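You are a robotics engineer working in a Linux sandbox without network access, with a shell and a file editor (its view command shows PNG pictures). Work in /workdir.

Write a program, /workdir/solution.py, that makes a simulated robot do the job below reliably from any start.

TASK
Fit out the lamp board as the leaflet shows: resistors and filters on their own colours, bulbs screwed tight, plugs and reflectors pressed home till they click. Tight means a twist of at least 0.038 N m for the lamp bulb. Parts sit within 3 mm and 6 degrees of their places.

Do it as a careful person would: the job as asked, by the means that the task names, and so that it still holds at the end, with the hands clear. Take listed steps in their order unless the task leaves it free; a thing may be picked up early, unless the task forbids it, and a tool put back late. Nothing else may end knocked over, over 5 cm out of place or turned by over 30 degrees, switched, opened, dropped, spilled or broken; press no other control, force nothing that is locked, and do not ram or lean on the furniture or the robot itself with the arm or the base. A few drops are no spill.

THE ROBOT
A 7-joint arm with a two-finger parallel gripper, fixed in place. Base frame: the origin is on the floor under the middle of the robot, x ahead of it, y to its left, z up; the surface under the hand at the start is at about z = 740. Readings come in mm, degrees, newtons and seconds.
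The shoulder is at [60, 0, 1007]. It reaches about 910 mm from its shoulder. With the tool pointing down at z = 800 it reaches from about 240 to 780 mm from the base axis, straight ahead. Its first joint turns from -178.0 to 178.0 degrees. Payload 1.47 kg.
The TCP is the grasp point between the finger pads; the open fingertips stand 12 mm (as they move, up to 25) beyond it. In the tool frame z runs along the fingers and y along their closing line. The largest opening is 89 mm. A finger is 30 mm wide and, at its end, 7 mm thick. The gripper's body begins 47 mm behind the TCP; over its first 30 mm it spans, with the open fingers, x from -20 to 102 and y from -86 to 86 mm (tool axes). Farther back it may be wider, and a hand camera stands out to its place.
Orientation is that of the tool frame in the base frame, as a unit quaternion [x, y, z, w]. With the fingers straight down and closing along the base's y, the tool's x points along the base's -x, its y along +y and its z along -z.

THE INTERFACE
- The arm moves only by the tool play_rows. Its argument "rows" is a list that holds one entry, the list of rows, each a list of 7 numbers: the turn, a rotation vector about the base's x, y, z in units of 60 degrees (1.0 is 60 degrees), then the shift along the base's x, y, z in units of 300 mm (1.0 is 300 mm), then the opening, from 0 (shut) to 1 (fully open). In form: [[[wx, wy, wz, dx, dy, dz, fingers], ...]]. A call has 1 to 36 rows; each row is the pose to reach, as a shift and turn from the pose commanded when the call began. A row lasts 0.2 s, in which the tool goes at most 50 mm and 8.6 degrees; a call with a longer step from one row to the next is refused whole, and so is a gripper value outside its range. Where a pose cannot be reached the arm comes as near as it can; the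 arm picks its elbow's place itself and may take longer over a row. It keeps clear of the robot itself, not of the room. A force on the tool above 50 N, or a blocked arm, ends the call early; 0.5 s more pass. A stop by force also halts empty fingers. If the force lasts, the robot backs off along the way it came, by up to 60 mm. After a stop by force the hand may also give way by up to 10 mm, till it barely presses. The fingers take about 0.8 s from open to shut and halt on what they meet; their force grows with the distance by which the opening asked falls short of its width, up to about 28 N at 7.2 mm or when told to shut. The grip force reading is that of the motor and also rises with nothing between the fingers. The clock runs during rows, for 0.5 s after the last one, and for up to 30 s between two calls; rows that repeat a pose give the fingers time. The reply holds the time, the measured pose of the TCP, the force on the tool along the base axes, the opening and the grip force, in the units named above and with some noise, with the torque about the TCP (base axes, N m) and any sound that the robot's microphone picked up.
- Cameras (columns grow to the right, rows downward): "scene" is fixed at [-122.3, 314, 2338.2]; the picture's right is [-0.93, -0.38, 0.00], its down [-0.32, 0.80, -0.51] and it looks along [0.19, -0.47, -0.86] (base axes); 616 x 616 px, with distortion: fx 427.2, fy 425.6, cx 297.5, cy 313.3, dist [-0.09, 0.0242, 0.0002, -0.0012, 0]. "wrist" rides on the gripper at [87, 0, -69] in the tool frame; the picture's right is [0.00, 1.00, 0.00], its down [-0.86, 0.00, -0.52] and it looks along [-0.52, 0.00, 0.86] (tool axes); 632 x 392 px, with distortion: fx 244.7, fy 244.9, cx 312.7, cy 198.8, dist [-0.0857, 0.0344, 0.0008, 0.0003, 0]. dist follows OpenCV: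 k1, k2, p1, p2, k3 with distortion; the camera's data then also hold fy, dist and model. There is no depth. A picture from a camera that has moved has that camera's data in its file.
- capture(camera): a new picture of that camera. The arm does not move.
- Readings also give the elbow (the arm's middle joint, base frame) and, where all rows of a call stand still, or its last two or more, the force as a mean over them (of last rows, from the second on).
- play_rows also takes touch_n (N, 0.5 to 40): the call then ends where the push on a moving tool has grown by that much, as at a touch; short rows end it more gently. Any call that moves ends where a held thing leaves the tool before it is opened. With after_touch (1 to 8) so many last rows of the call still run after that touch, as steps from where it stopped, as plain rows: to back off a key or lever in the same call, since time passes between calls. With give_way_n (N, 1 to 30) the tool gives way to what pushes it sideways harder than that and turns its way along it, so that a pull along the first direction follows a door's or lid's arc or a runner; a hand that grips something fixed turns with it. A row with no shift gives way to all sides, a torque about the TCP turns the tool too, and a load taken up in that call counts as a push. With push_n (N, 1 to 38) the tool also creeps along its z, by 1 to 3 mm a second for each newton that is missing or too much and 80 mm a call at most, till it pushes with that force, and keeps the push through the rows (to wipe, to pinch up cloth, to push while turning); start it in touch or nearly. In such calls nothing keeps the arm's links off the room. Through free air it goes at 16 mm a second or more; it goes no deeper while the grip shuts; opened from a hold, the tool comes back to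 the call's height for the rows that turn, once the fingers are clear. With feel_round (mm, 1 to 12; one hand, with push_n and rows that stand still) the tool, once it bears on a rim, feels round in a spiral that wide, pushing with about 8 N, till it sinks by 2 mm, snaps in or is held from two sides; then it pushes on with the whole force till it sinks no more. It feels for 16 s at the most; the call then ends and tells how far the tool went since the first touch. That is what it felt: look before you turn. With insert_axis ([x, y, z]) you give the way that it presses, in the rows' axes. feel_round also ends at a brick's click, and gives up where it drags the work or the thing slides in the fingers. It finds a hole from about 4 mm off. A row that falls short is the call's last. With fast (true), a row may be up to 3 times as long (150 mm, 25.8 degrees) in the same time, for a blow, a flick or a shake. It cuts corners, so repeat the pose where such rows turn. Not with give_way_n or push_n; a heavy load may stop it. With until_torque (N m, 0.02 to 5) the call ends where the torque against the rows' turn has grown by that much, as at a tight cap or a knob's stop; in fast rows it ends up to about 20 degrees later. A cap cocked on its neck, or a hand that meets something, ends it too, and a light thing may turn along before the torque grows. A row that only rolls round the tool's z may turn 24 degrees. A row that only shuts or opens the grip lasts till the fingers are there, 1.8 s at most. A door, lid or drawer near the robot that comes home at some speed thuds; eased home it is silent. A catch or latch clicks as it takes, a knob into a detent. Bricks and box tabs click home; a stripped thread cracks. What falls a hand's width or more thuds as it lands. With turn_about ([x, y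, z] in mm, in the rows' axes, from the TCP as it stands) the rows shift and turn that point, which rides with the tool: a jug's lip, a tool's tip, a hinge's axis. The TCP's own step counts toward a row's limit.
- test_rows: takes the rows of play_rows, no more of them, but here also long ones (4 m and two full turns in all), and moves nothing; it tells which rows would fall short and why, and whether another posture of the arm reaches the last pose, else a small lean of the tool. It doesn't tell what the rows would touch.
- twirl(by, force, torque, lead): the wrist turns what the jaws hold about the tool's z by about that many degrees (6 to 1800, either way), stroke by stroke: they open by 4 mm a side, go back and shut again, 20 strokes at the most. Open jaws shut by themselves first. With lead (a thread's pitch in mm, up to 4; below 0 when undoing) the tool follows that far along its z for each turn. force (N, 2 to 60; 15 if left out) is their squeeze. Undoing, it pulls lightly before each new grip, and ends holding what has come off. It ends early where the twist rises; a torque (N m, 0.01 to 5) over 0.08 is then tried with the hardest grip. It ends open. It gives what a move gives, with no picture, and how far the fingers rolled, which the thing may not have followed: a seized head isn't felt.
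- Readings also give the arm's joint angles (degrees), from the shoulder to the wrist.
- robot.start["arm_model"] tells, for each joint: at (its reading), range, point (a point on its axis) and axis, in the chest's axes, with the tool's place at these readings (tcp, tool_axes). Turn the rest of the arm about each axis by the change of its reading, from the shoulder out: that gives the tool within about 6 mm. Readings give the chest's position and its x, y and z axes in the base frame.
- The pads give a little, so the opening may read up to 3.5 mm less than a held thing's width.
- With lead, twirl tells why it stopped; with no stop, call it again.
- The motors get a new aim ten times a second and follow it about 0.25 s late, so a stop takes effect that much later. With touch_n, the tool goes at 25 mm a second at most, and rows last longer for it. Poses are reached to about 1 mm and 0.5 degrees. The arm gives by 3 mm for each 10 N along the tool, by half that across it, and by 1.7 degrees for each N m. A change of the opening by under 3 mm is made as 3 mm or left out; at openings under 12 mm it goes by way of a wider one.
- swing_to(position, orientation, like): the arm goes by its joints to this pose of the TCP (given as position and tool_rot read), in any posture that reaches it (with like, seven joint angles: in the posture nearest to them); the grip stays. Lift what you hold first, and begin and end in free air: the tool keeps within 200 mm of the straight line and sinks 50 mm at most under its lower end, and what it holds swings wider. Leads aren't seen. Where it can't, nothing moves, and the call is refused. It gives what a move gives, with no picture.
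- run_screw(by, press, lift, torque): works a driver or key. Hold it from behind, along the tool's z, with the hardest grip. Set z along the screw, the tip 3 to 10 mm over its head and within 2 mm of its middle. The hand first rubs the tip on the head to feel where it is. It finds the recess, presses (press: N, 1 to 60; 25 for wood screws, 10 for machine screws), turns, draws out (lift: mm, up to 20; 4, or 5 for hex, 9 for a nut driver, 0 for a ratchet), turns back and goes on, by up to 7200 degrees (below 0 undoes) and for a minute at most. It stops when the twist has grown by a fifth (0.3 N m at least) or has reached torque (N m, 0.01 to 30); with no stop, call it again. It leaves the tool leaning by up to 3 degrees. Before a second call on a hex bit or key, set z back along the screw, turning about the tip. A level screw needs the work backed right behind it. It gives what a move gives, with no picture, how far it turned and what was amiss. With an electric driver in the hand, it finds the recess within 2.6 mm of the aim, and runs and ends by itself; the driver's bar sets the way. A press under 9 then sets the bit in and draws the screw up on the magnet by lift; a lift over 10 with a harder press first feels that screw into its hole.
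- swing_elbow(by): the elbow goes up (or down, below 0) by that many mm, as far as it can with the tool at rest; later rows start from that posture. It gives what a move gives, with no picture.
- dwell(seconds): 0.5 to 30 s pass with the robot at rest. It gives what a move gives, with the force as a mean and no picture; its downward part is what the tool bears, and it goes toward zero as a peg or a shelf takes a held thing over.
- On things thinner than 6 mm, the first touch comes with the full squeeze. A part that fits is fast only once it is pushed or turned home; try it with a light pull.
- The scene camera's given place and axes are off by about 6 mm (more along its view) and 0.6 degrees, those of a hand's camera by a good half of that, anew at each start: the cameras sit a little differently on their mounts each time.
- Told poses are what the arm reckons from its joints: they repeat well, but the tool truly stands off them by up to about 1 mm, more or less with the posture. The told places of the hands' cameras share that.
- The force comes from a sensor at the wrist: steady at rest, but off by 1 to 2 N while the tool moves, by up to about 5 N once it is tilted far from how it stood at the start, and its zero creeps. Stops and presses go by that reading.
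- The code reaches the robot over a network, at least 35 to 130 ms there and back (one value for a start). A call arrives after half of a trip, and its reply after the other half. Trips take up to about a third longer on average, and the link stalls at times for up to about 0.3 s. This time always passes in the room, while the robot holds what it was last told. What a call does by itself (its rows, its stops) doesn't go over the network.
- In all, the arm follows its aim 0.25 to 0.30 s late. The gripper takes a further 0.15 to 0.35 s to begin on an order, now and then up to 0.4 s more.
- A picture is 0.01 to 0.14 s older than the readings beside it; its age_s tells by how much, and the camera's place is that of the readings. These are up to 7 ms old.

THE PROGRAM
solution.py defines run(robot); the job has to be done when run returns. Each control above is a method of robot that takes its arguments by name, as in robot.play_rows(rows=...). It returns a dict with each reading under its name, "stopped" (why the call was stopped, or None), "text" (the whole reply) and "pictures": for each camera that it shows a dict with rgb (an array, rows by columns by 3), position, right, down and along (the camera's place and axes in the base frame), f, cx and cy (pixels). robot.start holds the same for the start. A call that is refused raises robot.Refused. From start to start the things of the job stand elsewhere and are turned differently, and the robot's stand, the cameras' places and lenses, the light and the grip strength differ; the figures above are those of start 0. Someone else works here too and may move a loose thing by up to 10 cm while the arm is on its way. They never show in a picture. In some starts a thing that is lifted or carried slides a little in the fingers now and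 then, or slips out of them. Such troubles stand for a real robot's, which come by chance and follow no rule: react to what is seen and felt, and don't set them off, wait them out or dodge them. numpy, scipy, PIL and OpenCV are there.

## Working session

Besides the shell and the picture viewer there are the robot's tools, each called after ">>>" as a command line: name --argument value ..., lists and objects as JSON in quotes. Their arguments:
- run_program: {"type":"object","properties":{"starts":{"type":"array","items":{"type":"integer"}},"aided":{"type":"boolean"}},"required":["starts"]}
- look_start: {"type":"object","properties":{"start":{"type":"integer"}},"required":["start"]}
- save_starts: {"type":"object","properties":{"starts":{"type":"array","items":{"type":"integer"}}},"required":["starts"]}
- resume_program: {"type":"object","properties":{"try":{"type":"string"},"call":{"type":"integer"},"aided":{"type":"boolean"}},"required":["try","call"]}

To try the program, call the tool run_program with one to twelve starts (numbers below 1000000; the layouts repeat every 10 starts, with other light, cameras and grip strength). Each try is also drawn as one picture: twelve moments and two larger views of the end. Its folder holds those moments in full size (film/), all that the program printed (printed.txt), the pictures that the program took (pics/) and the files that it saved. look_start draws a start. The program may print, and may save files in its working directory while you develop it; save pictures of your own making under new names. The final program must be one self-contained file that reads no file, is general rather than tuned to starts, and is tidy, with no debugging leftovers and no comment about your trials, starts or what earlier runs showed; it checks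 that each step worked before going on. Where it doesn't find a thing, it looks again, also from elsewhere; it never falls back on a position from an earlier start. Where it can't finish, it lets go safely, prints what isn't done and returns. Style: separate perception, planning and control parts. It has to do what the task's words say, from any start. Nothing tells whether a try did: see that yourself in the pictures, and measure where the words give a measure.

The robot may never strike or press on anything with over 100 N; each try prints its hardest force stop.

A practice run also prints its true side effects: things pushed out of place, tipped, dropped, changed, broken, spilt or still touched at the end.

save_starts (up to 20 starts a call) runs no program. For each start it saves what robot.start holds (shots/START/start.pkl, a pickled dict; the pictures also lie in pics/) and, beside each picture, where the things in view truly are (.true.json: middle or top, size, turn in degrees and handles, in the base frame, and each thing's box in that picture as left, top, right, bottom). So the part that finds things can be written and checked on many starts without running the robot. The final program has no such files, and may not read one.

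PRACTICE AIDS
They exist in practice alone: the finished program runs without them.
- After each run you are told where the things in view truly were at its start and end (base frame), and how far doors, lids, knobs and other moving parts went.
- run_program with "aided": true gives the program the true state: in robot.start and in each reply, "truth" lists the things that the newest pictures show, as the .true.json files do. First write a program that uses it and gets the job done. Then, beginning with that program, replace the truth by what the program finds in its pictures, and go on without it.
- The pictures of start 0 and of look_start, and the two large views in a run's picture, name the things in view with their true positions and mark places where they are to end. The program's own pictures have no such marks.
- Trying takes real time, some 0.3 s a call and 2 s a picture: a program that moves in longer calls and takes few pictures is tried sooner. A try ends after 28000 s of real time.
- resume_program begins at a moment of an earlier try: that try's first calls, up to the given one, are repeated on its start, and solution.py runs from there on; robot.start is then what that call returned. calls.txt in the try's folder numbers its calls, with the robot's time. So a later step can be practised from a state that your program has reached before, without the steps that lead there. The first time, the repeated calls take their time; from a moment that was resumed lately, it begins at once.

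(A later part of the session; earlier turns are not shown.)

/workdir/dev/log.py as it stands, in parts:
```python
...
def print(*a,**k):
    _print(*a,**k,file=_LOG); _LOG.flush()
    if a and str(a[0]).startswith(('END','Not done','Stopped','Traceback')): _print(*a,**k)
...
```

View /workdir/runs/018_start9/film.png

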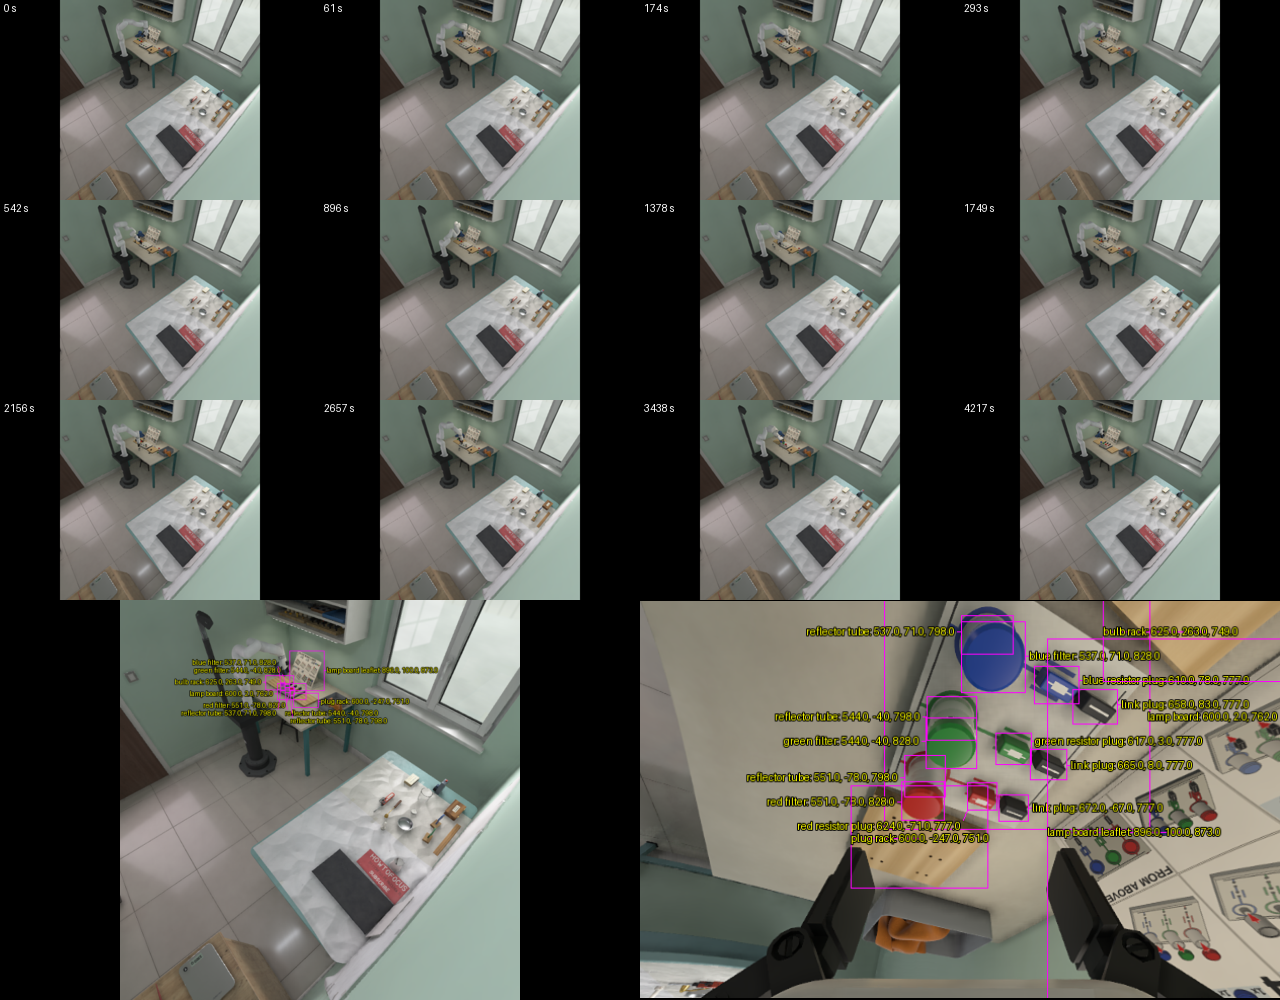

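```bash
cd /workdir; sed -E 's/\(J3 [^)]*\) ?//g; s/array//g' runs/018_start9/log.txt | awk '/\[7[0-9][0-9]s/{f=1} /\[30[0-9][0-9]s/{f=0} f' | cut -c1-170
```

```text
  twirl 720.0 False  twirl 359.0 True  top0.0   DONE bulb of the green lamp [707s #247]
ex [742s #262] white bulb [766. 343. 748.] t90 m0.56 true[-3.7  1.7 -0.2] t90  
ex [822s #285] white reflector [707. 334. 785.] t0 m0.57 true[-1.5  1.3 -0.2] t0  
  pick c0.9 w44 L-10>-10 p6/6 to[385. 180. 768.]   TROUBLE [858s #296] the fingers shut beside the white reflector
ex [897s #313] white bulb [764. 343. 748.] t90 m0.58 true[-2.   1.3 -0.2] t90  
ex [913s #319] white bulb [764. 342. 748.] t90 m0.48 true[-1.9  2.6 -0.2] t90  
  TROUBLE [913s #319] the white bulb cannot be reached
ex [953s #334] white bulb [764. 342. 748.] t90 m0.48 true[-2.1  1.4 -0.2] t90  
ex [971s #341] white bulb [764. 342. 748.] t90 m0.50 true[-1.9  2.  -0.2] t90  
  TROUBLE [971s #341] the white bulb cannot be reached
ex [1010s #356] white bulb [765. 342. 748.] t90 m0.53 true[ 6.3  3.9 -0.2] t90  
ex [1028s #363] white bulb [764. 342. 748.] t90 m0.52 true[-2.1  1.4 -0.2] t90  
ex [1061s #371] white reflector [707. 334. 785.] t0 m0.65 true[-1.6  0.9 -0.2] t0  
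  pick c0.9 w44 L-10>-10 p6/6 to[385. 180. 768.]   TROUBLE [1090s #381] the fingers shut beside the white reflector
ex [1132s #398] white bulb [766. 344. 748.] t90 m0.58 true[-3.6  0.6 -0.2] t90  
ex [1148s #404] white bulb [765. 343. 748.] t90 m0.47 true[-2.9  0.6 -0.2] t90  
ex [1179s #412] white reflector [707. 334. 785.] t0 m0.64 true[-1.7  1.  -0.2] t0  
  pick c0.9 w44 L-10>-10 p6/6 to[385. 180. 768.] gap 43.5
ex [1251s #437] white bulb [764. 344. 748.] t90 m0.54 true[-1.8  0.3 -0.2] t90  
ex [1270s #442] white reflector [706. 262. 785.] t0 m0.68 true[-1.3  0.7 -0.2] t0  
  pick c1.0 w44 L-10>-10 p6/6 to[345.  60. 768.] gap 44.1
ex [1322s #461] white bulb [765. 344. 748.] t90 m0.62 true[-2.5  0.7 -0.2] t90  
  pick c8.1 w16 L40>40 p2/6 to[385. -60. 750.] gap 15.7
ex [1368s #480] white bulb [392. -62. 748.] t90 m0.85 true[-1.2  0.3 -0.2] t90  
  pick c4.2 w16 L40>-50 p6/6 to[538.  70. 802.] gap 15.1
  held true[-0.4  0.  -0.7] t2 0.7 -4.2 p-4.2 
  twirl 720.0 False  twirl 357.0 True  top0.3   DONE bulb of the blue lamp [1546s #531]
ex [1571s #542] white reflector [343.  62. 768.] t5 m0.51 true[ 2.6 -1.9 -2.3] t0  
  pick c0.2 w44 L-10>-5 p6/6 to[552. -79. 800.]   MOVED white reflector   TROUBLE [1586s #548] the white reflector has moved
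ex [1612s #560] white reflector [347.  61. 768.] t3 m0.49 true[-1.2 -0.6 -1.5] t0  
ex [1627s #566] white reflector [343.  62. 768.] t5 m0.49 true[ 3.  -1.9 -2.5] t0  
  pick c0.2 w44 L-10>-5 p6/6 to[552. -79. 800.]   MOVED white reflector   TROUBLE [1643s #573] the white reflector has moved
ex [1669s #585] white reflector [347.  60. 768.] t3 m0.50 true[-1.4 -0.2 -1.6] t0  
ex [1683s #591] white reflector [386. 180. 766.] t0 m0.47 true[-0.9  0.4 -0.2] t0  
  pick c0.1 w44 L0>-0 p6/6 to[552. -79. 800.] gap 43.5

  LETGO white reflector [437.  99. 812.] [1702s #601]

  TROUBLE [1710s #604] the white reflector is not in the fingers
SEARCH [1857s #665] 15 [('black plug', ([ 539., -139.,  758.])), ('white reflector', ([352., -23., 762.]))]
ex [1857s #665] white reflector [552. -80. 780.] t90 m0.47 true[-201.5   56.7  -18.2] t90 GONE 
ex [1894s #681] white reflector [352. -23. 762.] t91 m0.66 true[-1.   0.3 -0.4] t90  
  pick c1.9 w44 L-45>46 p6/6 to[385. -60. 768.] gap 43.5
ex [1959s #709] white reflector [387. -61. 766.] t0 m0.56 true[-1.7  0.5 -0.2] t0  
  pick c0.2 w44 L0>-0 p6/6 to[552. -79. 800.]   MOVED white reflector   TROUBLE [1972s #714] the white reflector has moved
ex [1998s #726] white reflector [387. -61. 767.] t3 m0.63 true[-1.9  0.1 -1.4] t0  
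ex [2032s #741] white reflector [347.  60. 766.] t0 m0.43 true[-0.5  0.3 -0.2] t0  
  pick c0.2 w44 L-10>-10 p6/6 to[552. -79. 800.] gap 44.1
  held true[ 0.1  0.5 -0.3] t0 -10.6 p-10.6 
  top1.5   snap@15N   DONE reflector of the red lamp [2105s #780]
ex [2140s #794] white reflector [387. -61. 766.] t0 m0.56 true[-1.8  0.4 -0.2] t0  
  pick c0.2 w44 L0>0 p6/6 to[538.  71. 800.]   MOVED white reflector   TROUBLE [2154s #800] the white reflector has moved
ex [2179s #812] white reflector [387. -61. 768.] t4 m0.61 true[-2.   0.1 -1.9] t0  
ex [2210s #826] white reflector [386. -61. 766.] t0 m0.54 true[-1.   0.1 -0.2] t0  
  pick c0.2 w44 L0>0 p6/6 to[538.  70. 800.]   MOVED white reflector   TROUBLE [2223s #830] the white reflector has moved
ex [2250s #842] white reflector [387. -60. 768.] t3 m0.54 true[-2.  -0.5 -1.8] t0  
ex [2280s #856] white reflector [386. -61. 766.] t0 m0.57 true[-1.4  0.4 -0.2] t0  
  pick c0.2 w44 L0>0 p6/6 to[538.  70. 800.]   MOVED white reflector   TROUBLE [2294s #862] the white reflector has moved
ex [2321s #874] white reflector [387. -61. 768.] t3 m0.55 true[-2.1 -0.1 -2.3] t0  
ex [2352s #888] white reflector [387. -61. 766.] t0 m0.58 true[-1.7  0.3 -0.2] t0  
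  pick c0.2 w44 L0>0 p6/6 to[538.  70. 800.]   MOVED white reflector   TROUBLE [2367s #894] the white reflector has moved
ex [2394s #906] white reflector [384. -59. 769.] t7 m0.55 true[ 1.4 -2.  -3. ] t0  
ex [2409s #913] white reflector [387. -61. 767.] t3 m0.55 true[-1.5  0.1 -1.4] t0  
  pick c0.2 w44 L0>0 p6/6 to[538.  71. 800.]   MOVED white reflector   TROUBLE [2419s #918] the white reflector has moved
ex [2446s #930] white reflector [387. -60. 768.] t4 m0.52 true[-1.6 -0.7 -1.8] t0  
ex [2478s #945] white reflector [386. -61. 766.] t0 m0.59 true[-1.5  0.5 -0.2] t0  
  pick c0.2 w44 L0>-0 p6/6 to[538.  70. 800.]   MOVED white reflector   TROUBLE [2489s #949] the white reflector has moved
ex [2516s #961] white reflector [387. -61. 769.] t3 m0.55 true[-2.1 -0.4 -3. ] t0  
ex [2547s #975] white reflector [387. -61. 766.] t0 m0.58 true[-1.6  0.4 -0.2] t0  
  pick c0.2 w44 L0>0 p6/6 to[538.  70. 800.]   MOVED white reflector   TROUBLE [2564s #982] the white reflector has moved
ex [2610s #1003] white reflector [387. -62. 766.] t0 m0.57 true[-1.6  0.6 -0.2] t0  
ex [2625s #1008] white reflector [706. 190. 785.] t0 m0.83 true[-1.2  1.2 -0.2] t0  
  pick c0.1 w44 L0>-0 p6/6 to[538.  70. 800.] gap 44.1
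  held true[-0.4 -0.1 -0.2] t0 -10.6 p-10.6 
  top1.6   snap@11N   DONE reflector of the blue lamp [2691s #1043]
ex [2706s #1049] white reflector [387. -60. 769.] t3 m0.53 true[-2.3 -0.6 -2.5] t0  
  pick c0.1 w44 L0>-1 p6/6 to[545.  -5. 800.] gap 44.1

  LETGO white reflector [388. -60. 808.] [2729s #1059]

  TROUBLE [2734s #1062] the white reflector is not in the fingers
SEARCH [2884s #1125] 15 [('black plug', ([ 539., -139.,  758.])), ('white reflector', ([ 443., -120.,  762.]))]
ex [2884s #1125] white reflector [546.  -5. 780.] t90 m0.53 true[  5.3 -72.7  17.8] t0 GONE 
ex [2914s #1138] white reflector [ 444. -120.  762.] t90 m0.69 true[-1.5  1.2 -0.4] t90  
  pick c3.1 w44 L-25>65 p4/6 to[ 385. -180.  768.] gap 44.1
ex [2962s #1158] white reflector [ 387. -179.  768.] t4 m0.54 true[-1.8 -0.5 -1.7] t0  
  pick c0.1 w44 L0>-1 p6/6 to[545.  -4. 800.] gap 43.2
  held true[-1.5  0.1 -2. ] t1 -8.8 p-8.9 
```

```bash
cd /workdir/dev/src; cat 22_fit.py 26_parts.py
```

```text
# ======================================================================================
# Perception: fitting a thing's pose to pictures
# ======================================================================================

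ON_LEVEL = [0, 1, 5]        # the shifts and the turn that keep a thing on its level


def outline_sightings(view, thing, others, reach):
    """Where the picture shows the thing's silhouette.

    Gives the points that should show, the normals of the planes in which the camera sees them,
    how far off these planes they are seen, and how clearly (0 to 1).
    """
    points, normals = view.outline(apply(thing.pose, thing.kind.body), 48)
    shown = view.sees_plainly(points + 2 * normals, others) & view.sees(points - 2 * normals, others)
    points, normals = points[shown], normals[shown]
    steps = np.linspace(-reach, reach, 21)
    lines = points[:, None] + normals[:, None] * steps[:, None]

    def fall(name, width):
        inner, outer = view.read(name, np.array([lines - width * normals[:, None], lines + width * normals[:, None]]))
        return inner - outer

    contrast = np.clip(fall(thing.colour, 1.8), 0, 1)
    sharpness = np.linalg.norm(fall("colours", 0.6), axis=-1) * contrast
    weights = np.maximum(sharpness - 0.6 * sharpness.max(1, keepdims=True, initial=0), 0) + 1e-9
    weights /= weights.sum(1, keepdims=True)
    return points, normals, weights @ steps, np.minimum(np.sum(weights * contrast, 1) / 0.6, 1)


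def mark_sightings(view, thing, others, reach):
    """Where the picture shows the lines on the thing; gives the same as outline_sightings."""
    points = apply(thing.pose, thing.kind.marks[:, :3])
    across = thing.kind.marks[:, 3:] @ thing.pose[:3, :3].T
    reach += 3.5
    shown = view.sees(points + reach * across, others) & view.sees(points - reach * across, others)
    points, across = points[shown], across[shown]
    steps = np.linspace(-reach, reach, 41)
    profiles = view.read("white", points[:, None] + across[:, None] * steps[:, None])
    profiles *= 1 if thing.kind is REFLECTOR else -1
    ground = np.maximum(profiles[:, :14].min(1), profiles[:, -14:].min(1))[:, None]
    if thing.kind is not REFLECTOR:
        ground = np.maximum(profiles[:, :3].mean(1), profiles[:, -3:].mean(1))[:, None]
    peaks = (profiles - ground).max(1, keepdims=True, initial=1e-6)
    weights = np.maximum(profiles - ground - 0.25 * peaks, 0) + 1e-9
    normals = unit(np.cross(np.cross(across, thing.pose[:3, 2]), points - view.origin))
    offsets = weights @ steps / weights.sum(1) * np.sum(normals * across, 1)
    return points, normals, offsets, np.clip(peaks[:, 0] / 1.2 - 0.3, 0, 1)


def sightings(views, thing, others, reach, find=None):
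    find = find or (outline_sightings if thing.kind.marks is None else mark_sightings)
    return [np.concatenate(column) for column in zip(*(find(view, thing, others, reach) for view in views))]


def leverage(points, normals, centre):
    """How far the points move along their normals for each shift, and each turn about centre."""
    return np.hstack([normals, np.radians(np.cross(points - centre, normals))])


def robust_solution(matrix, offsets, clearness, scale):
    """The damped least-squares step that makes up the offsets, with outliers weighted down."""
    step = np.zeros(matrix.shape[1])
    for _ in range(5):
        weighted = matrix.T * clearness / (1 + ((offsets - matrix @ step) / scale) ** 2)
        step = np.linalg.solve(weighted @ matrix + 0.03 * np.eye(len(step)), weighted @ offsets)
    return step


def nudged(pose, step):
    """The pose after a shift along and a turn about the base axes through its own origin."""
    return frame(pose[:3, 3] + step[:3], twist(step)[:3, :3] @ pose[:3, :3])


def refine(views, thing, others, reaches=(4.5, 3.0, 2.2), find=None):
    """A copy of the thing with its pose fitted to the views, and its match set."""
    fitted = thing.at(thing.pose)
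    for reach in reaches:
        points, normals, offsets, clearness = sightings(views, fitted, others, reach, find)
        step = np.zeros(6)
        step[ON_LEVEL] = robust_solution(leverage(points, normals, fitted.position)[:, ON_LEVEL],
                                        offsets, clearness, reach / 3)
        fitted.pose = nudged(fitted.pose, step)
    _, _, offsets, clearness = sightings(views, fitted, others, 2.5, find)
    fitted.match = float(np.sum(clearness * np.exp(-(offsets / 1.6) ** 2)) / max(len(offsets) + 4, 24))
    return fitted


def calibrate(views, board, others):
    """Finds the camera's true pose on the hand and the board's pose from views of its print.

    The board's height is taken as it is given.
    """
    eye = views[0].eye
    for reach in (4.5, 4.5, 3.0, 2.0, 2.0):
        rows, offsets, clearness = [], [], []
        for view in views:
            points, normals, offset, clear = mark_sightings(view, board, others, reach)
            rows.append(np.hstack([leverage(points, normals, board.position)[:, ON_LEVEL],
                                   -leverage(points, normals, view.origin) @ np.kron(np.eye(2), view.pose[:3, :3])]))
            offsets.append(offset)
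            clearness.append(clear)
        step = robust_solution(np.vstack(rows), np.concatenate(offsets), np.concatenate(clearness), reach / 4)
        board.pose = nudged(board.pose, np.array([step[0], step[1], 0, 0, 0, step[2]]))
        eye.correction = eye.correction @ twist(step[3:])
        for view in views:
            view.develop()


# ======================================================================================
# Perception: the parts
# ======================================================================================

KIT = ([(REFLECTOR, "white")] * 3 + [(kind, colour) for colour in COLOURS for kind in (FILTER, PLUG)]
       + [(PLUG, "black")] * 3 + [(BULB, "white")] * 3)
LEAST_MATCH = 0.33


@dataclass
class Scene:
    """All that is known of the table and what is on it."""

    table: float
    board: Thing
    lanes: tuple
    plug_rack: Thing
    bulb_rack: Thing
    leaflet: Thing
    votes: np.ndarray       # for clutter, on the map
    parts: list = field(default_factory=list)
    doubts: list = field(default_factory=list)      # spots where a closer look or a grasp found nothing

    @property
    def furniture(self):
        return [self.board, self.plug_rack, self.bulb_rack]

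    @property
    def missing(self):
        """The kinds and colours of the parts that have not been found."""
        return list((Counter(KIT) - Counter((part.kind, part.colour) for part in self.parts)).elements())

    @property
    def clutter(self):
        """A map of the wide patches where neither the bare table nor the kit has been seen."""
        points = MAP.points(self.table)
        kit = np.any([covers(thing, points, 12.0) for thing in self.furniture + [self.leaflet]], axis=0)
        return cv2.morphologyEx(((self.votes >= 0) & ~kit).astype(np.uint8), cv2.MORPH_OPEN, disc(9)) > 0

    def others(self, *left_out):
        return [thing for thing in self.furniture + self.parts if thing not in left_out]

    def floor(self, points):
        """The points on the tops under these points."""
        heights = np.full(points.shape[:-1], self.table)
        for thing in self.furniture:
            heights[covers(thing, points)] = thing.position[2]
        return np.concatenate([points[..., :2], heights[..., None]], -1)

    def is_in_open(self, part):
        """Whether a part lies on the free strip of table between the robot and the kit."""
        return part.position[0] < 420 and part.position[2] < self.table + 30

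    def doubt(self, thing):
        """What is taken off a thing's match for the times that nothing was found where it seems to be."""
        return 0.12 * sum(np.linalg.norm(thing.position - spot) < 15 for spot in self.doubts)

    def seats(self):
        """The poses of plugs that stand in the rack."""
        return [self.plug_rack.pose @ shift(x, y, PLUG.body[:, 2].max()) @ turn("z", 90) for x, y in RACK_SEATS]

    def sockets(self):
        """The poses of plugs that are home in the board."""
        return [self.board.pose @ shift(x, y, PLUG.body[:, 2].max()) @ turn("z", 90)
                for y in (RESISTOR_Y, LINK_Y) for x in LANES]

    def open_ground(self):
        """A map of where parts may lie."""
        points = MAP.points(self.table)
        return ((cv2.dilate(self.clutter.astype(np.uint8), disc(4)) == 0) & ~covers(self.leaflet, points, 3.0)
                & (points[..., 0] > 280) & (np.hypot(points[..., 0], points[..., 1]) < 920))


def best_views(views, point, others, count):
    """The views that show a point from nearest and steepest."""
    def coarseness(view):
        way = view.origin - point
        return np.linalg.norm(way) ** 3 / way[2] ** 2
    return sorted((view for view in views if view.sees(point[None], others)[0]), key=coarseness)[:count]


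def best_shift(views, thing, others):
    """How well the thing's silhouette can be laid on edges by a small level shift, and that pose."""
    shifts = line_marks(np.arange(-10, 11, 2.5), np.arange(-10, 11, 2.5), (1, 0))[:, :3]
    total, count = np.zeros(len(shifts)), 5 * len(views)
    for view in views:
        points, normals = view.outline(apply(thing.pose, thing.kind.body), 28)
        points = points + shifts[:, None]
        shown = view.sees_plainly(points + 1.8 * normals, others)
        inner, outer = view.read(thing.colour, np.array([points - 1.8 * normals, points + 1.8 * normals]))
        total += np.sum(np.clip(inner - outer, -0.5, 0.9) * shown, axis=1)
        count += shown.sum(1)
    scores = total / count
    return scores.max(), moved(thing.pose, shifts[scores.argmax()])


def inner_points(view, thing, others):
    """Points within the thing's silhouette that the view shows."""
    spokes = view.outline(apply(thing.pose, thing.kind.body), 24)[0] - thing.position
    inner = np.vstack([thing.position + share * spokes for share in (0.3, 0.55, 0.8)])
    return inner[view.sees(inner, others)]


def fullness(views, thing, others):
    """The share of the thing's silhouette that is filled with its colour."""
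    filled = []
    for view in views:
        points, normals = view.outline(apply(thing.pose, thing.kind.body), 24)
        inner = inner_points(view, thing, others)
        ground = np.median(view.read(thing.colour, points + 3 * normals))
        filled.extend(np.clip((view.read(thing.colour, inner) - ground) / 0.3, 0, 1) * (view.read("wood", inner) < 0.8))
    return float(np.mean(filled)) if filled else 0.0


def plainness(views, plug, others):
    """The share of a plug's faces that shows one even shade of its colour, and the mark on its top."""
    total, count = 0.0, 1.0
    for view, axis, side in itertools.product(views, range(3), (-1, 1)):
        spans = [[side * half] if k == axis else np.linspace(2.6 - half, half - 2.6, 5)
                 for k, half in enumerate(PLUG.boxes[1][0])]
        face = np.array(list(itertools.product(*spans)))
        points = apply(plug.pose, face)
        facing = side * unit(view.origin - points[12]) @ plug.pose[:3, axis]
        shown = view.sees(points, others) & ((axis != 2) | (np.abs(face[:, 1]) > 5))
        if facing < 0.2 or shown.sum() < 4:
            continue
        colours = view.read("colours", points[shown])
        shade = np.median(colours, axis=0)
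        even = np.exp(-(np.linalg.norm(colours - shade, axis=1) / (0.05 + 0.16 * shade.max())) ** 2)
        scores = even * np.clip(view.read(plug.colour, points[shown]) / 0.3, 0, 1)
        total, count = total + facing * scores.sum(), count + facing * len(scores)
        if axis == 2 and facing > 0.4:
            mark = points[[7, 12, 17] if side > 0 else [12] * 3]
            bright = view.read("colours", mark[view.sees(mark, others)]).min(1) - shade.min()
            scores = np.clip(bright / 0.1 if side > 0 else 1.5 - bright / 0.1, 0, 1)
            total, count = total + 3 * facing * scores.sum(), count + 3 * facing * len(scores)
    return total / count


def flipped(part):
    """The part turned end over end, within the same outline."""
    return part.at(part.pose @ shift(0, 0, -6.0 * (part.kind is FILTER)) @ turn("x", 180), part.match)


def fit_body(views, thing, others):
    """A copy of a part, fitted to the views without a change in the way it lies."""
    if thing.is_askew:
        return thing.at(thing.pose, grain_match(views, thing, others))
    fitted = refine(views, thing, others)
    if thing.kind is PLUG:
        fitted.match *= max(plainness(views, end, others) for end in (fitted, flipped(fitted)))
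    elif thing.kind is not REFLECTOR:
        fitted.match *= fullness(views, fitted, others)
    return fitted


def tail_evidence(views, thing, others):
    """How clearly the pictures show a part's pins or screw where its pose puts them, 0 to 1."""
    total, count = 0.0, 6
    for view, piece in itertools.product(views, thing.kind.pieces[1:]):
        middle, radius = piece.mean(0), np.ptp(piece[:, 0]) / 2
        axis = apply(thing.pose, middle + np.linspace(-4, 3, 6)[:, None] * UP)
        body = cv2.convexHull(view.project(apply(thing.pose, thing.kind.body)).astype(np.float32))
        shown = view.sees(axis, others)
        shown &= [cv2.pointPolygonTest(body, pixel, True) < -1.5 for pixel in view.project(axis).tolist()]
        across = unit(np.cross(thing.pose[:3, 2], axis[0] - view.origin))
        profiles = view.read("white", axis[shown, None] + np.linspace(-1, 1, 9)[:, None] * (radius + 2.5) * across)
        total += np.minimum(np.abs(np.diff(profiles, 2)).mean(1) / 0.7, 1).sum()
        count += shown.sum()
    return total / count


def foot_evidence(views, thing, others):
    """What the look of a part's lower end adds to its match."""
    if thing.kind.foot:
        return 2 * agreement(views, thing.kind.foot, thing.pose[None], others, uniform=1.0, expected=0.22)[0]
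    return 0.25 * tail_evidence(views, thing, others)


def fit_part(views, kind, colour, spot, scene, others):
    """The best pose of a part that lies on a level top near a spot."""
    spot = scene.floor(spot)
    views = best_views(views, spot + 14 * UP, others, 3)
    if not views:
        return Thing(kind, colour, frame(spot), 0.0)

    def best_of(about_x, about_y, height):
        rest = turn("x", about_x) @ turn("y", about_y)
        span = 1 if kind.round and about_x != 90 else 180 if kind is PLUG else 360
        tries = [best_shift(views, Thing(kind, colour, shift(*spot + height * UP) @ turn("z", yaw) @ rest), others)
                 for yaw in range(0, span, 15)]
        return Thing(kind, colour, max(tries, key=lambda attempt: attempt[0])[1])

    def merit(fit):
        return fit.match + foot_evidence(views, fit, others)

    def right_way_round(fit):
        if kind is PLUG and fit.tilt < 1:
            is_seated = any(distance(fit.pose, hole) < 9 for hole in scene.seats() + scene.sockets())
            return fit if is_seated else flipped(fit)
        if kind is BULB:
            return fit if fit.tilt < 1 else max(fit, fit_body(views, flipped(fit), others), key=merit)
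        return max(fit, flipped(fit), key=merit)

    fits = [fit_body(views, best_of(*rest), others) for rest in kind.rests
            if kind is not BULB or rest[0] == 90 or covers(scene.bulb_rack, spot)]
    return max(map(right_way_round, fits), key=merit)


def capsule_map(views, points, others):
    """A mosaic of how much each place looks like a bulb: pale, and darker on all sides."""
    total, count = np.zeros(MAP.shape, np.float32), np.full(MAP.shape, 0.3, np.float32)
    core, surround = [(-6, 0), (0, 0), (6, 0)], [(-20, 0), (20, 0), (-7, -11), (7, -11), (-7, 11), (7, 11)]
    for view in views:
        flat = cv2.GaussianBlur(view.read("white", points), (0, 0), 0.5)
        best = np.zeros_like(flat)
        for yaw in range(0, 180, 20):
            shifted = [cv2.warpAffine(flat, np.c_[np.eye(2), turn("z", yaw)[:2, :2] @ spot / MAP.cell], MAP.shape[::-1])
                       for spot in core + surround]
            best = np.maximum(best, np.mean(shifted[:3], 0) - np.max(shifted[3:], 0))
        weight = view.sees_plainly(points, others) * unit(view.origin - points)[..., 2] ** 4
        total += weight * np.minimum(best, 1.5) * (view.read("wood", points) < 0.8)
        count += weight
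    return total / count


def likely_spots(views, kind, colour, scene, others, ground):
    """The places on the ground where the views show something of a part's look."""
    floor = scene.floor(MAP.points(0))
    if kind is REFLECTOR:
        ring = cv2.circle(np.zeros((21, 21), np.float32), (10, 10), 7, 1.0)
        image = cv2.filter2D(mosaic(views, "bright line", floor + 52 * UP), -1, ring / ring.sum()) / 0.18
    elif kind is BULB:
        image = cv2.GaussianBlur(capsule_map(views, floor + 11 * UP, others), (0, 0), 0.7) / 0.25
    else:
        image = np.clip(mosaic(views, colour, floor + 11 * UP, others), 0, 1)
        image = cv2.GaussianBlur(image, (0, 0), 4.0 if kind is FILTER else 2.0) / 0.45
    image *= ground
    found = (image >= cv2.dilate(image, disc(4))) & (image > 1)
    return floor[found][np.argsort(-image[found])[:9]]


def overlap(a, b):
    """Whether two parts are too near each other to be two things."""
    return distance(a.pose, b.pose) < 0.9 * (a.kind.boxes[1][0].min() + b.kind.boxes[1][0].min()) or any(
        np.all(np.abs(apply(inverse(p.pose), q.position)) < p.kind.boxes[1][0] + 2) for p, q in ((a, b), (b, a)))


def find_parts(views, wanted, scene, others, ground):
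    """As many of the wanted (kind, colour) parts as the views show on the ground."""
    wanted, found = list(wanted), []
    for colour, is_reflector in dict.fromkeys((colour, kind is REFLECTOR) for kind, colour in wanted):
        fits = []
        for kind in dict.fromkeys(k for k, c in wanted if c == colour and (k is REFLECTOR) == is_reflector):
            for spot in likely_spots(views, kind, colour, scene, others + found, ground):
                if is_reflector:
                    fits.append(refine(views, Thing(kind, colour, shift(*spot + 26 * UP)), others))
                else:
                    fits.append(fit_part(views, kind, colour, spot, scene, others + found))
        for fit in fits:
            fit.match -= scene.doubt(fit)
        for fit in sorted(fits, key=lambda fit: -fit.match):
            parts = [thing for thing in others + found if thing not in scene.furniture]
            if fit.match > LEAST_MATCH and (fit.kind, colour) in wanted and not any(overlap(fit, part) for part in parts):
                wanted.remove((fit.kind, colour))
                found.append(fit)
    return found
```

```bash
cd /workdir; ls runs/018_start9 | grep -v '^d0\|^d1'; sed -n '286,298p;376,383p;414,421p' runs/018_start9/calls.txt | cut -c1-330; cat dev/src/28_askew.py
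```

```text
calls.txt
film
film.png
log.txt
pics
printed.txt
solution.py
286 840.6 s play_rows
287 841.6 s swing_elbow
288 848.2 s play_rows
289 850.2 s play_rows
290 851.0 s play_rows
291 851.8 s play_rows
292 852.5 s play_rows
293 852.6 s capture
294 854.0 s play_rows
295 855.8 s play_rows
296 857.6 s play_rows
297 858.6 s play_rows
298 860.4 s play_rows
376 1085.1 s play_rows
377 1085.9 s play_rows
378 1086.0 s capture
379 1087.2 s play_rows
380 1089.0 s play_rows
381 1090.5 s play_rows
382 1091.5 s play_rows
383 1093.3 s play_rows
414 1195.1 s swing_elbow
415 1201.8 s play_rows
416 1208.2 s play_rows
417 1209.0 s play_rows
418 1209.8 s play_rows
419 1210.6 s play_rows
420 1211.6 s play_rows
421 1211.6 s capture


# ======================================================================================
# Perception: parts that lie askew
# ======================================================================================

TILE = 45.0                 # the side of a square that is searched with one set of views
SCATTER = np.random.default_rng(0).normal(size=(7, 120, 6))


def placed(poses, points):
    return points @ np.swapaxes(poses[:, :3, :3], 1, 2) + poses[:, None, :3, 3]


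def agreement(views, pattern, poses, others=(), uniform=0.3, expected=0.0):
    """For each pose, how well the grain of the pictures runs along a pattern of strokes.

    Grain that runs one way throughout, as by a long edge, counts with the share "uniform".
    What is "expected" is taken off for each stroke that shows.
    """
    pattern, poses = np.vstack(pattern), poses.astype(np.float32)
    points, ends = placed(poses, pattern[:, :3]), placed(poses, pattern[:, :3] + pattern[:, 3:6])
    total, count = np.zeros(len(poses)), np.full(len(poses), 0.15 * len(pattern))
    for view in views:
        eyes = np.einsum("ni,nij->nj", view.origin - poses[:, :3, 3], poses[:, :3, :3])
        ranges = np.linalg.norm(eyes, axis=1)
        facing = eyes @ pattern[:, 6:9].T - np.sum(pattern[:, :3] * pattern[:, 6:9], axis=1)
        pose, stroke = np.nonzero(facing > ranges[:, None] * pattern[:, 9])
        pixels = view.project(points[pose, stroke])
        ways = (view.project(ends[pose, stroke]) - pixels) @ (1, 1j) + 1e-9
        weights = np.abs(ways) * ranges[pose] / view.focal[0] * sample(view.open, pixels)
        if others:
            weights *= in_sight(view.origin, points[pose, stroke], others)

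        def summed(values):
            return np.bincount(pose, weights * values, len(poses))

        across, shown = -(ways / np.abs(ways)) ** 2, summed(1)
        across -= (1 - uniform) * ((summed(across.real) + 1j * summed(across.imag)) / (shown + 1e-6))[pose]
        grain = sample(view.image("grain"), pixels)
        total += summed(grain[:, 0] * across.real + grain[:, 1] * across.imag - expected)
        count += shown
    return total / count


def evenness(views, thing, others):
    """The share of the thing's silhouette that has one even, colourless shade."""
    scores = [0.0]
    for view in views:
        colours = view.read("colours", inner_points(view, thing, others))
        if len(colours) > 8:
            shade = np.median(colours, axis=0)
            even = np.exp(-(np.linalg.norm(colours - shade, axis=1) / (0.05 + 0.25 * shade.max())) ** 2)
            scores.extend(even * (np.ptp(colours, axis=1) < 0.03 + 0.2 * colours.max(1)))
    return float(np.mean(scores))


def grain_match(views, thing, others):
    """How well the pictures bear out a part's pose by its grain, on the scale of a thing's match."""
    match = agreement(views, thing.kind.grain, thing.pose[None], others)[0]
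    if thing.kind is REFLECTOR:
        return 2.5 * (match - 0.12)
    return 2.0 * match * {PLUG: plainness, BULB: evenness, FILTER: fullness}[thing.kind](views, thing, others)


def turns_of(kind):
    """Orientations that cover the ways in which a part can come to lie."""
    turns = []
    for axis, tilt in itertools.product("x" if kind.round else "xy", np.arange(0, 181, 22.5)):
        count = max(1, int(16 * np.sin(np.radians(tilt)))) if kind.round else 8 if tilt % 180 == 0 else 16
        if axis == "x" or tilt in (45, 90, 135):
            turns += [turn("z", 360 * k / count / (1 + (tilt % 180 == 0))) @ turn(axis, tilt) for k in range(count)]
    return np.array(turns)


def depth_in(ground, kind, poses):
    """How far a part would have to rise from each pose to rest on the ground."""
    points = placed(poses, kind.surface)
    return (sample(ground, FINE_MAP.pixels(points)) - points[..., 2]).max(1)


def climb(views, thing, others, ground):
    """A copy of the thing at the best pose near by that neither sinks into the ground nor floats."""
    kind, pose = thing.kind, thing.pose
    stride = np.repeat([1, 60 / np.linalg.norm(kind.boxes[1][0])], 3)
    for scatter, scale in zip(SCATTER, np.geomspace(2.5, 0.4, len(SCATTER))):
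        steps = scatter * scale * stride
        poses = np.tile(pose, (len(steps), 1, 1))
        poses[:, :3, :3] = Rotation.from_rotvec(steps[:, 3:], degrees=True).as_matrix() @ pose[:3, :3]
        poses[:, :3, 3] += steps[:, :3]
        depth = depth_in(ground, kind, poses)
        scores = agreement(views, kind.grain, poses) - 0.02 * np.clip(np.maximum(depth, -depth - 4), 0, 10)
        pose = nudged(pose, steps[np.argsort(-scores)[:6]].mean(0))
    ends = [thing.at(pose), flipped(thing.at(pose))]
    for end in ends:
        end.match = grain_match(views, end, others) - 0.03 * max(depth_in(ground, kind, end.pose[None])[0] - 2, 0)
    return max(ends, key=lambda end: end.match + foot_evidence(views, end, others))


def rough_poses(views, kind, colour, centre, ground, count):
    """The best few of the poses in which a part would rest on the ground within a tile, with their scores."""
    step = 7.5 if kind in (REFLECTOR, FILTER) else 5.0
    offsets = np.arange((step - TILE) / 2, TILE / 2, step)
    spots = centre + line_marks(offsets, offsets, (1, 0))[:, :3]
    turns = turns_of(kind)
    if np.ptp(sample(ground, FINE_MAP.pixels(centre + 2.2 * (spots - centre)))) < 3:
        turns = turns[np.abs(np.abs(turns[:, 2, 2]) - 0.5) > 0.49]
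    poses = np.repeat(turns, len(spots), 0)
    poses[:, :3, 3] = np.tile(spots, (len(turns), 1))
    scores, best = [], []
    for chunk in np.array_split(poses, len(poses) // 700 + 1):
        chunk[:, 2, 3] += depth_in(ground, kind, chunk)
        core = placed(chunk, box_corners(*np.outer((-0.6, 0.6), kind.boxes[1][0])))
        filled = np.mean([np.clip(view.read(colour, core) / 0.4, 0, 1) for view in views], axis=(0, 2))
        scores.extend(agreement(views, kind.grain, chunk) * filled ** 3)
    scores = np.array(scores)
    for _ in range(count):
        pose = poses[scores.argmax()]
        best.append((scores.max(), pose))
        is_near = np.linalg.norm((poses - pose)[:, :3, 3], axis=1) < 10
        scores[is_near & (np.abs(poses[:, :3, 2] @ pose[:3, 2]) > 0.85)] = -1
    return best


def fit_askew(views, kind, colour, centres, scene, others):
    """Poses of a part that may lie any way up in the tiles round these centres, the likeliest first."""
    ground = np.maximum(cv2.erode(height_map(others), disc(3)), np.float32(scene.table))
    tries, found = [], []
    for centre in scene.floor(centres):
        near = best_views(views, centre + 30 * UP, [], 3 if len(centres) > 1 else 6)
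        if len(near) > 1:
            tries += [(*best, near) for best in rough_poses(near, kind, colour, centre, ground, 2 + 8 // len(centres))]
    fits = [climb(near, Thing(kind, colour, pose), others, ground)
            for _, pose, near in sorted(tries, key=lambda attempt: -attempt[0])[:70]]
    for fit in sorted(fits, key=lambda fit: scene.doubt(fit) - fit.match):
        if not any(overlap(fit, other) for other in others + found if other not in scene.furniture):
            found.append(fit)
    return found


def fit_any_way(views, part, scene, others):
    """The best pose of a part near where it is thought to be, be it level or askew."""
    level = fit_part(views, part.kind, part.colour, part.position, scene, others)
    if level.match > (0.5 if part.kind in (PLUG, BULB) else 0.7):
        return level
    askew = (fit_askew(views, part.kind, part.colour, part.position[None], scene, others) + [level])[0]
    is_same = distance(askew.pose, level.pose) < 5 and abs(askew.pose[:3, 2] @ level.pose[:3, 2]) > 0.97
    if level.match > LEAST_MATCH and (is_same or askew.match < grain_match(views, level, others) + 0.15):
        return level
    return askew


def find_askew(views, kind, colour, scene):
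    """Where a part might lie askew, the likeliest first; only a closer look can tell."""
    stride = int(TILE / MAP.cell)
    centres = MAP.points(0)[::stride, ::stride][scene.open_ground()[::stride, ::stride]]
    if kind in (PLUG, BULB):
        centres = centres[np.any([covers(thing, centres, TILE) for thing in scene.furniture], axis=0)]
    return [fit for fit in fit_askew(views, kind, colour, centres, scene, scene.others())
            if fit.match - scene.doubt(fit) > LEAST_MATCH / 3]
```

```bash
cd /workdir; cat > solution.py <<'E'
import cv2, numpy as np
def run(robot):
    print(robot.start['text'][:700])
    def pic(n):
        o=robot.capture(camera='wrist'); cv2.imwrite(n,o['pictures']['wrist']['rgb'][...,::-1]); print([ (t['name'],t['centre'],t.get('tilt')) for t in o.get('truth',[]) if 'refl' in t['name']])
    pic('a.png')
    o=robot.play_rows(rows=[[[0,0,0,0,0,0,35/89]]*3]); print(o['text'][:700])
    pic('b.png')
    o=robot.play_rows(rows=[[[0,0,0,0,0,0,35/89]]*3]); print(o['text'][:700])
E
```

```text
(no output)
```

>>> resume_program --try "018_start9" --call 295 --aided true

```text
start 9: the program ran to its end; ended at 858 s after 4 calls; force stops 0; side effects: none; picture: runs/019_start9/film.png
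truly, at the start (base frame, mm): lamp board middle [599.0, 2.0, 762.0], turned 95.0 degrees; red filter middle [620.0, 191.0, 769.0], turned -90.0 degrees; green filter middle [620.0, 335.0, 769.0], turned -90.0 degrees; blue filter middle [620.0, 263.0, 769.0], turned -90.0 degrees; link plug middle [539.0, -143.0, 754.0], turned 94.0 degrees; red resistor plug middle [740.0, -282.0, 748.0], turned 172.0 degrees; lamp bulb middle [477.0, 255.0, 748.0], turned 103.0 degrees; reflector tube middle [705.0, 335.0, 785.0], turned -90.0 degrees; link plug middle [555.0, -247.0, 768.0], turned -90.0 degrees; green resistor plug middle [619.0, -380.0, 748.0], turned 33.0 degrees; reflector tube middle [705.0, 263.0, 785.0], turned -90.0 degrees; link plug middle [482.0, -284.0, 748.0], turned 24.0 degrees; blue resistor plug middle [715.0, -175.0, 748.0], turned -6.0 degrees; reflector tube middle [705.0, 191.0, 785.0], turned -90.0 degrees; plug rack middle [600.0, -247.0, 751.0], turned -90.0 degrees
truly, at the end (base frame, mm): lamp board middle [600.0, 2.0, 762.0], turned 95.0 degrees; red filter middle [620.0, 191.0, 769.0], turned -90.0 degrees; green filter middle [620.0, 335.0, 769.0], turned -90.0 degrees; blue filter middle [620.0, 263.0, 769.0], turned -90.0 degrees; reflector tube middle [705.0, 335.0, 785.0], turned -90.0 degrees; reflector tube middle [705.0, 263.0, 785.0], turned -90.0 degrees; lamp bulb middle [767.0, 345.0, 748.0], turned 7.0 degrees; reflector tube middle [705.0, 191.0, 785.0], turned -90.0 degrees; bulb rack middle [625.0, 263.0, 749.0], turned -90.0 degrees; blue t-shirt middle [789.0, 486.0, 775.0], its own corners (two of the hem, then the upper outer ends) [[708.0, 490.0, 742.0], [784.0, 508.0, 741.0], [805.0, 387.0, 741.0], [728.0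, 559.0, 743.0]], the middle of its top edge [881.0, 433.0, 742.0], 17% lying open; lamp board leaflet middle [896.0, 100.0, 873.0], turned -92.0 degrees
time: 855.8
position: [705.4, 328.8, 851.9]
tool_rot: [-0.626, 0.775, 0.031, 0.08]
contact_force: [-0.3, -0.1, 0.4]
mean force: [-0.37, -0.17, 0.42]
moment: [0.02, -0.05, -0.05]
finger_gap: 34.8
grasp_force: 0.1
joint angles: [175.4, -82.8, -89.0, 53.3, -82.8, 85.4, 151.2]
elbow: [354.1, 28.8, 1044.8]
joints allow a turn about the tool's z of: [20.0, -320.0]
chest position: [-0.0, 0.2, 1007.0]
chest axes: [[1.0, 0.0, 0.0], [0.0, 1.0, 0.0], [0.0, 0.0, 1.0]]
[('reflector tube', [705.0, 335.0, 785.0], 0), ('reflector tube', [705.0, 263.0, 785.0], 0), ('reflector tube', [705.0, 191.0, 785.0], 0)]
time: 857.1
position: [705.4, 328.8, 851.9]
tool_rot: [-0.626, 0.775, 0.031, 0.08]
contact_force: [-0.4, -0.2, 0.4]
mean force: [-0.38, -0.19, 0.43]
moment: [0.03, -0.05, -0.04]
finger_gap: 34.8
grasp_force: 0.0
joint angles: [175.4, -82.8, -89.0, 53.3, -82.8, 85.4, 151.2]
elbow: [354.1, 28.8, 1044.8]
joints allow a turn about the tool's z of: [20.0, -320.0]
chest position: [-0.0, 0.2, 1007.0]
chest axes: [[1.0, 0.0, 0.0], [0.0, 1.0, 0.0], [0.0, 0.0, 1.0]]
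[('reflector tube', [705.0, 335.0, 785.0], 0), ('reflector tube', [705.0, 263.0, 785.0], 0), ('reflector tube', [705.0, 191.0, 785.0], 0)]
time: 858.4
position: [705.4, 328.8, 851.9]
tool_rot: [-0.626, 0.775, 0.031, 0.08]
contact_force: [-0.4, -0.3, 0.4]
mean force: [-0.37, -0.21, 0.43]
moment: [0.04, -0.06, -0.04]
finger_gap: 34.8
grasp_force: 0.0
joint angles: [175.4, -82.8, -89.0, 53.3, -82.8, 85.4, 151.2]
elbow: [354.1, 28.8, 1044.8]
joints allow a turn about the tool's z of: [20.0, -320.0]
chest position: [-0.0, 0.2, 1007.0]
chest axes: [[1.0, 0.0, 0.0], [0.0, 1.0, 0.0], [0.0, 0.0, 1.0]]
```

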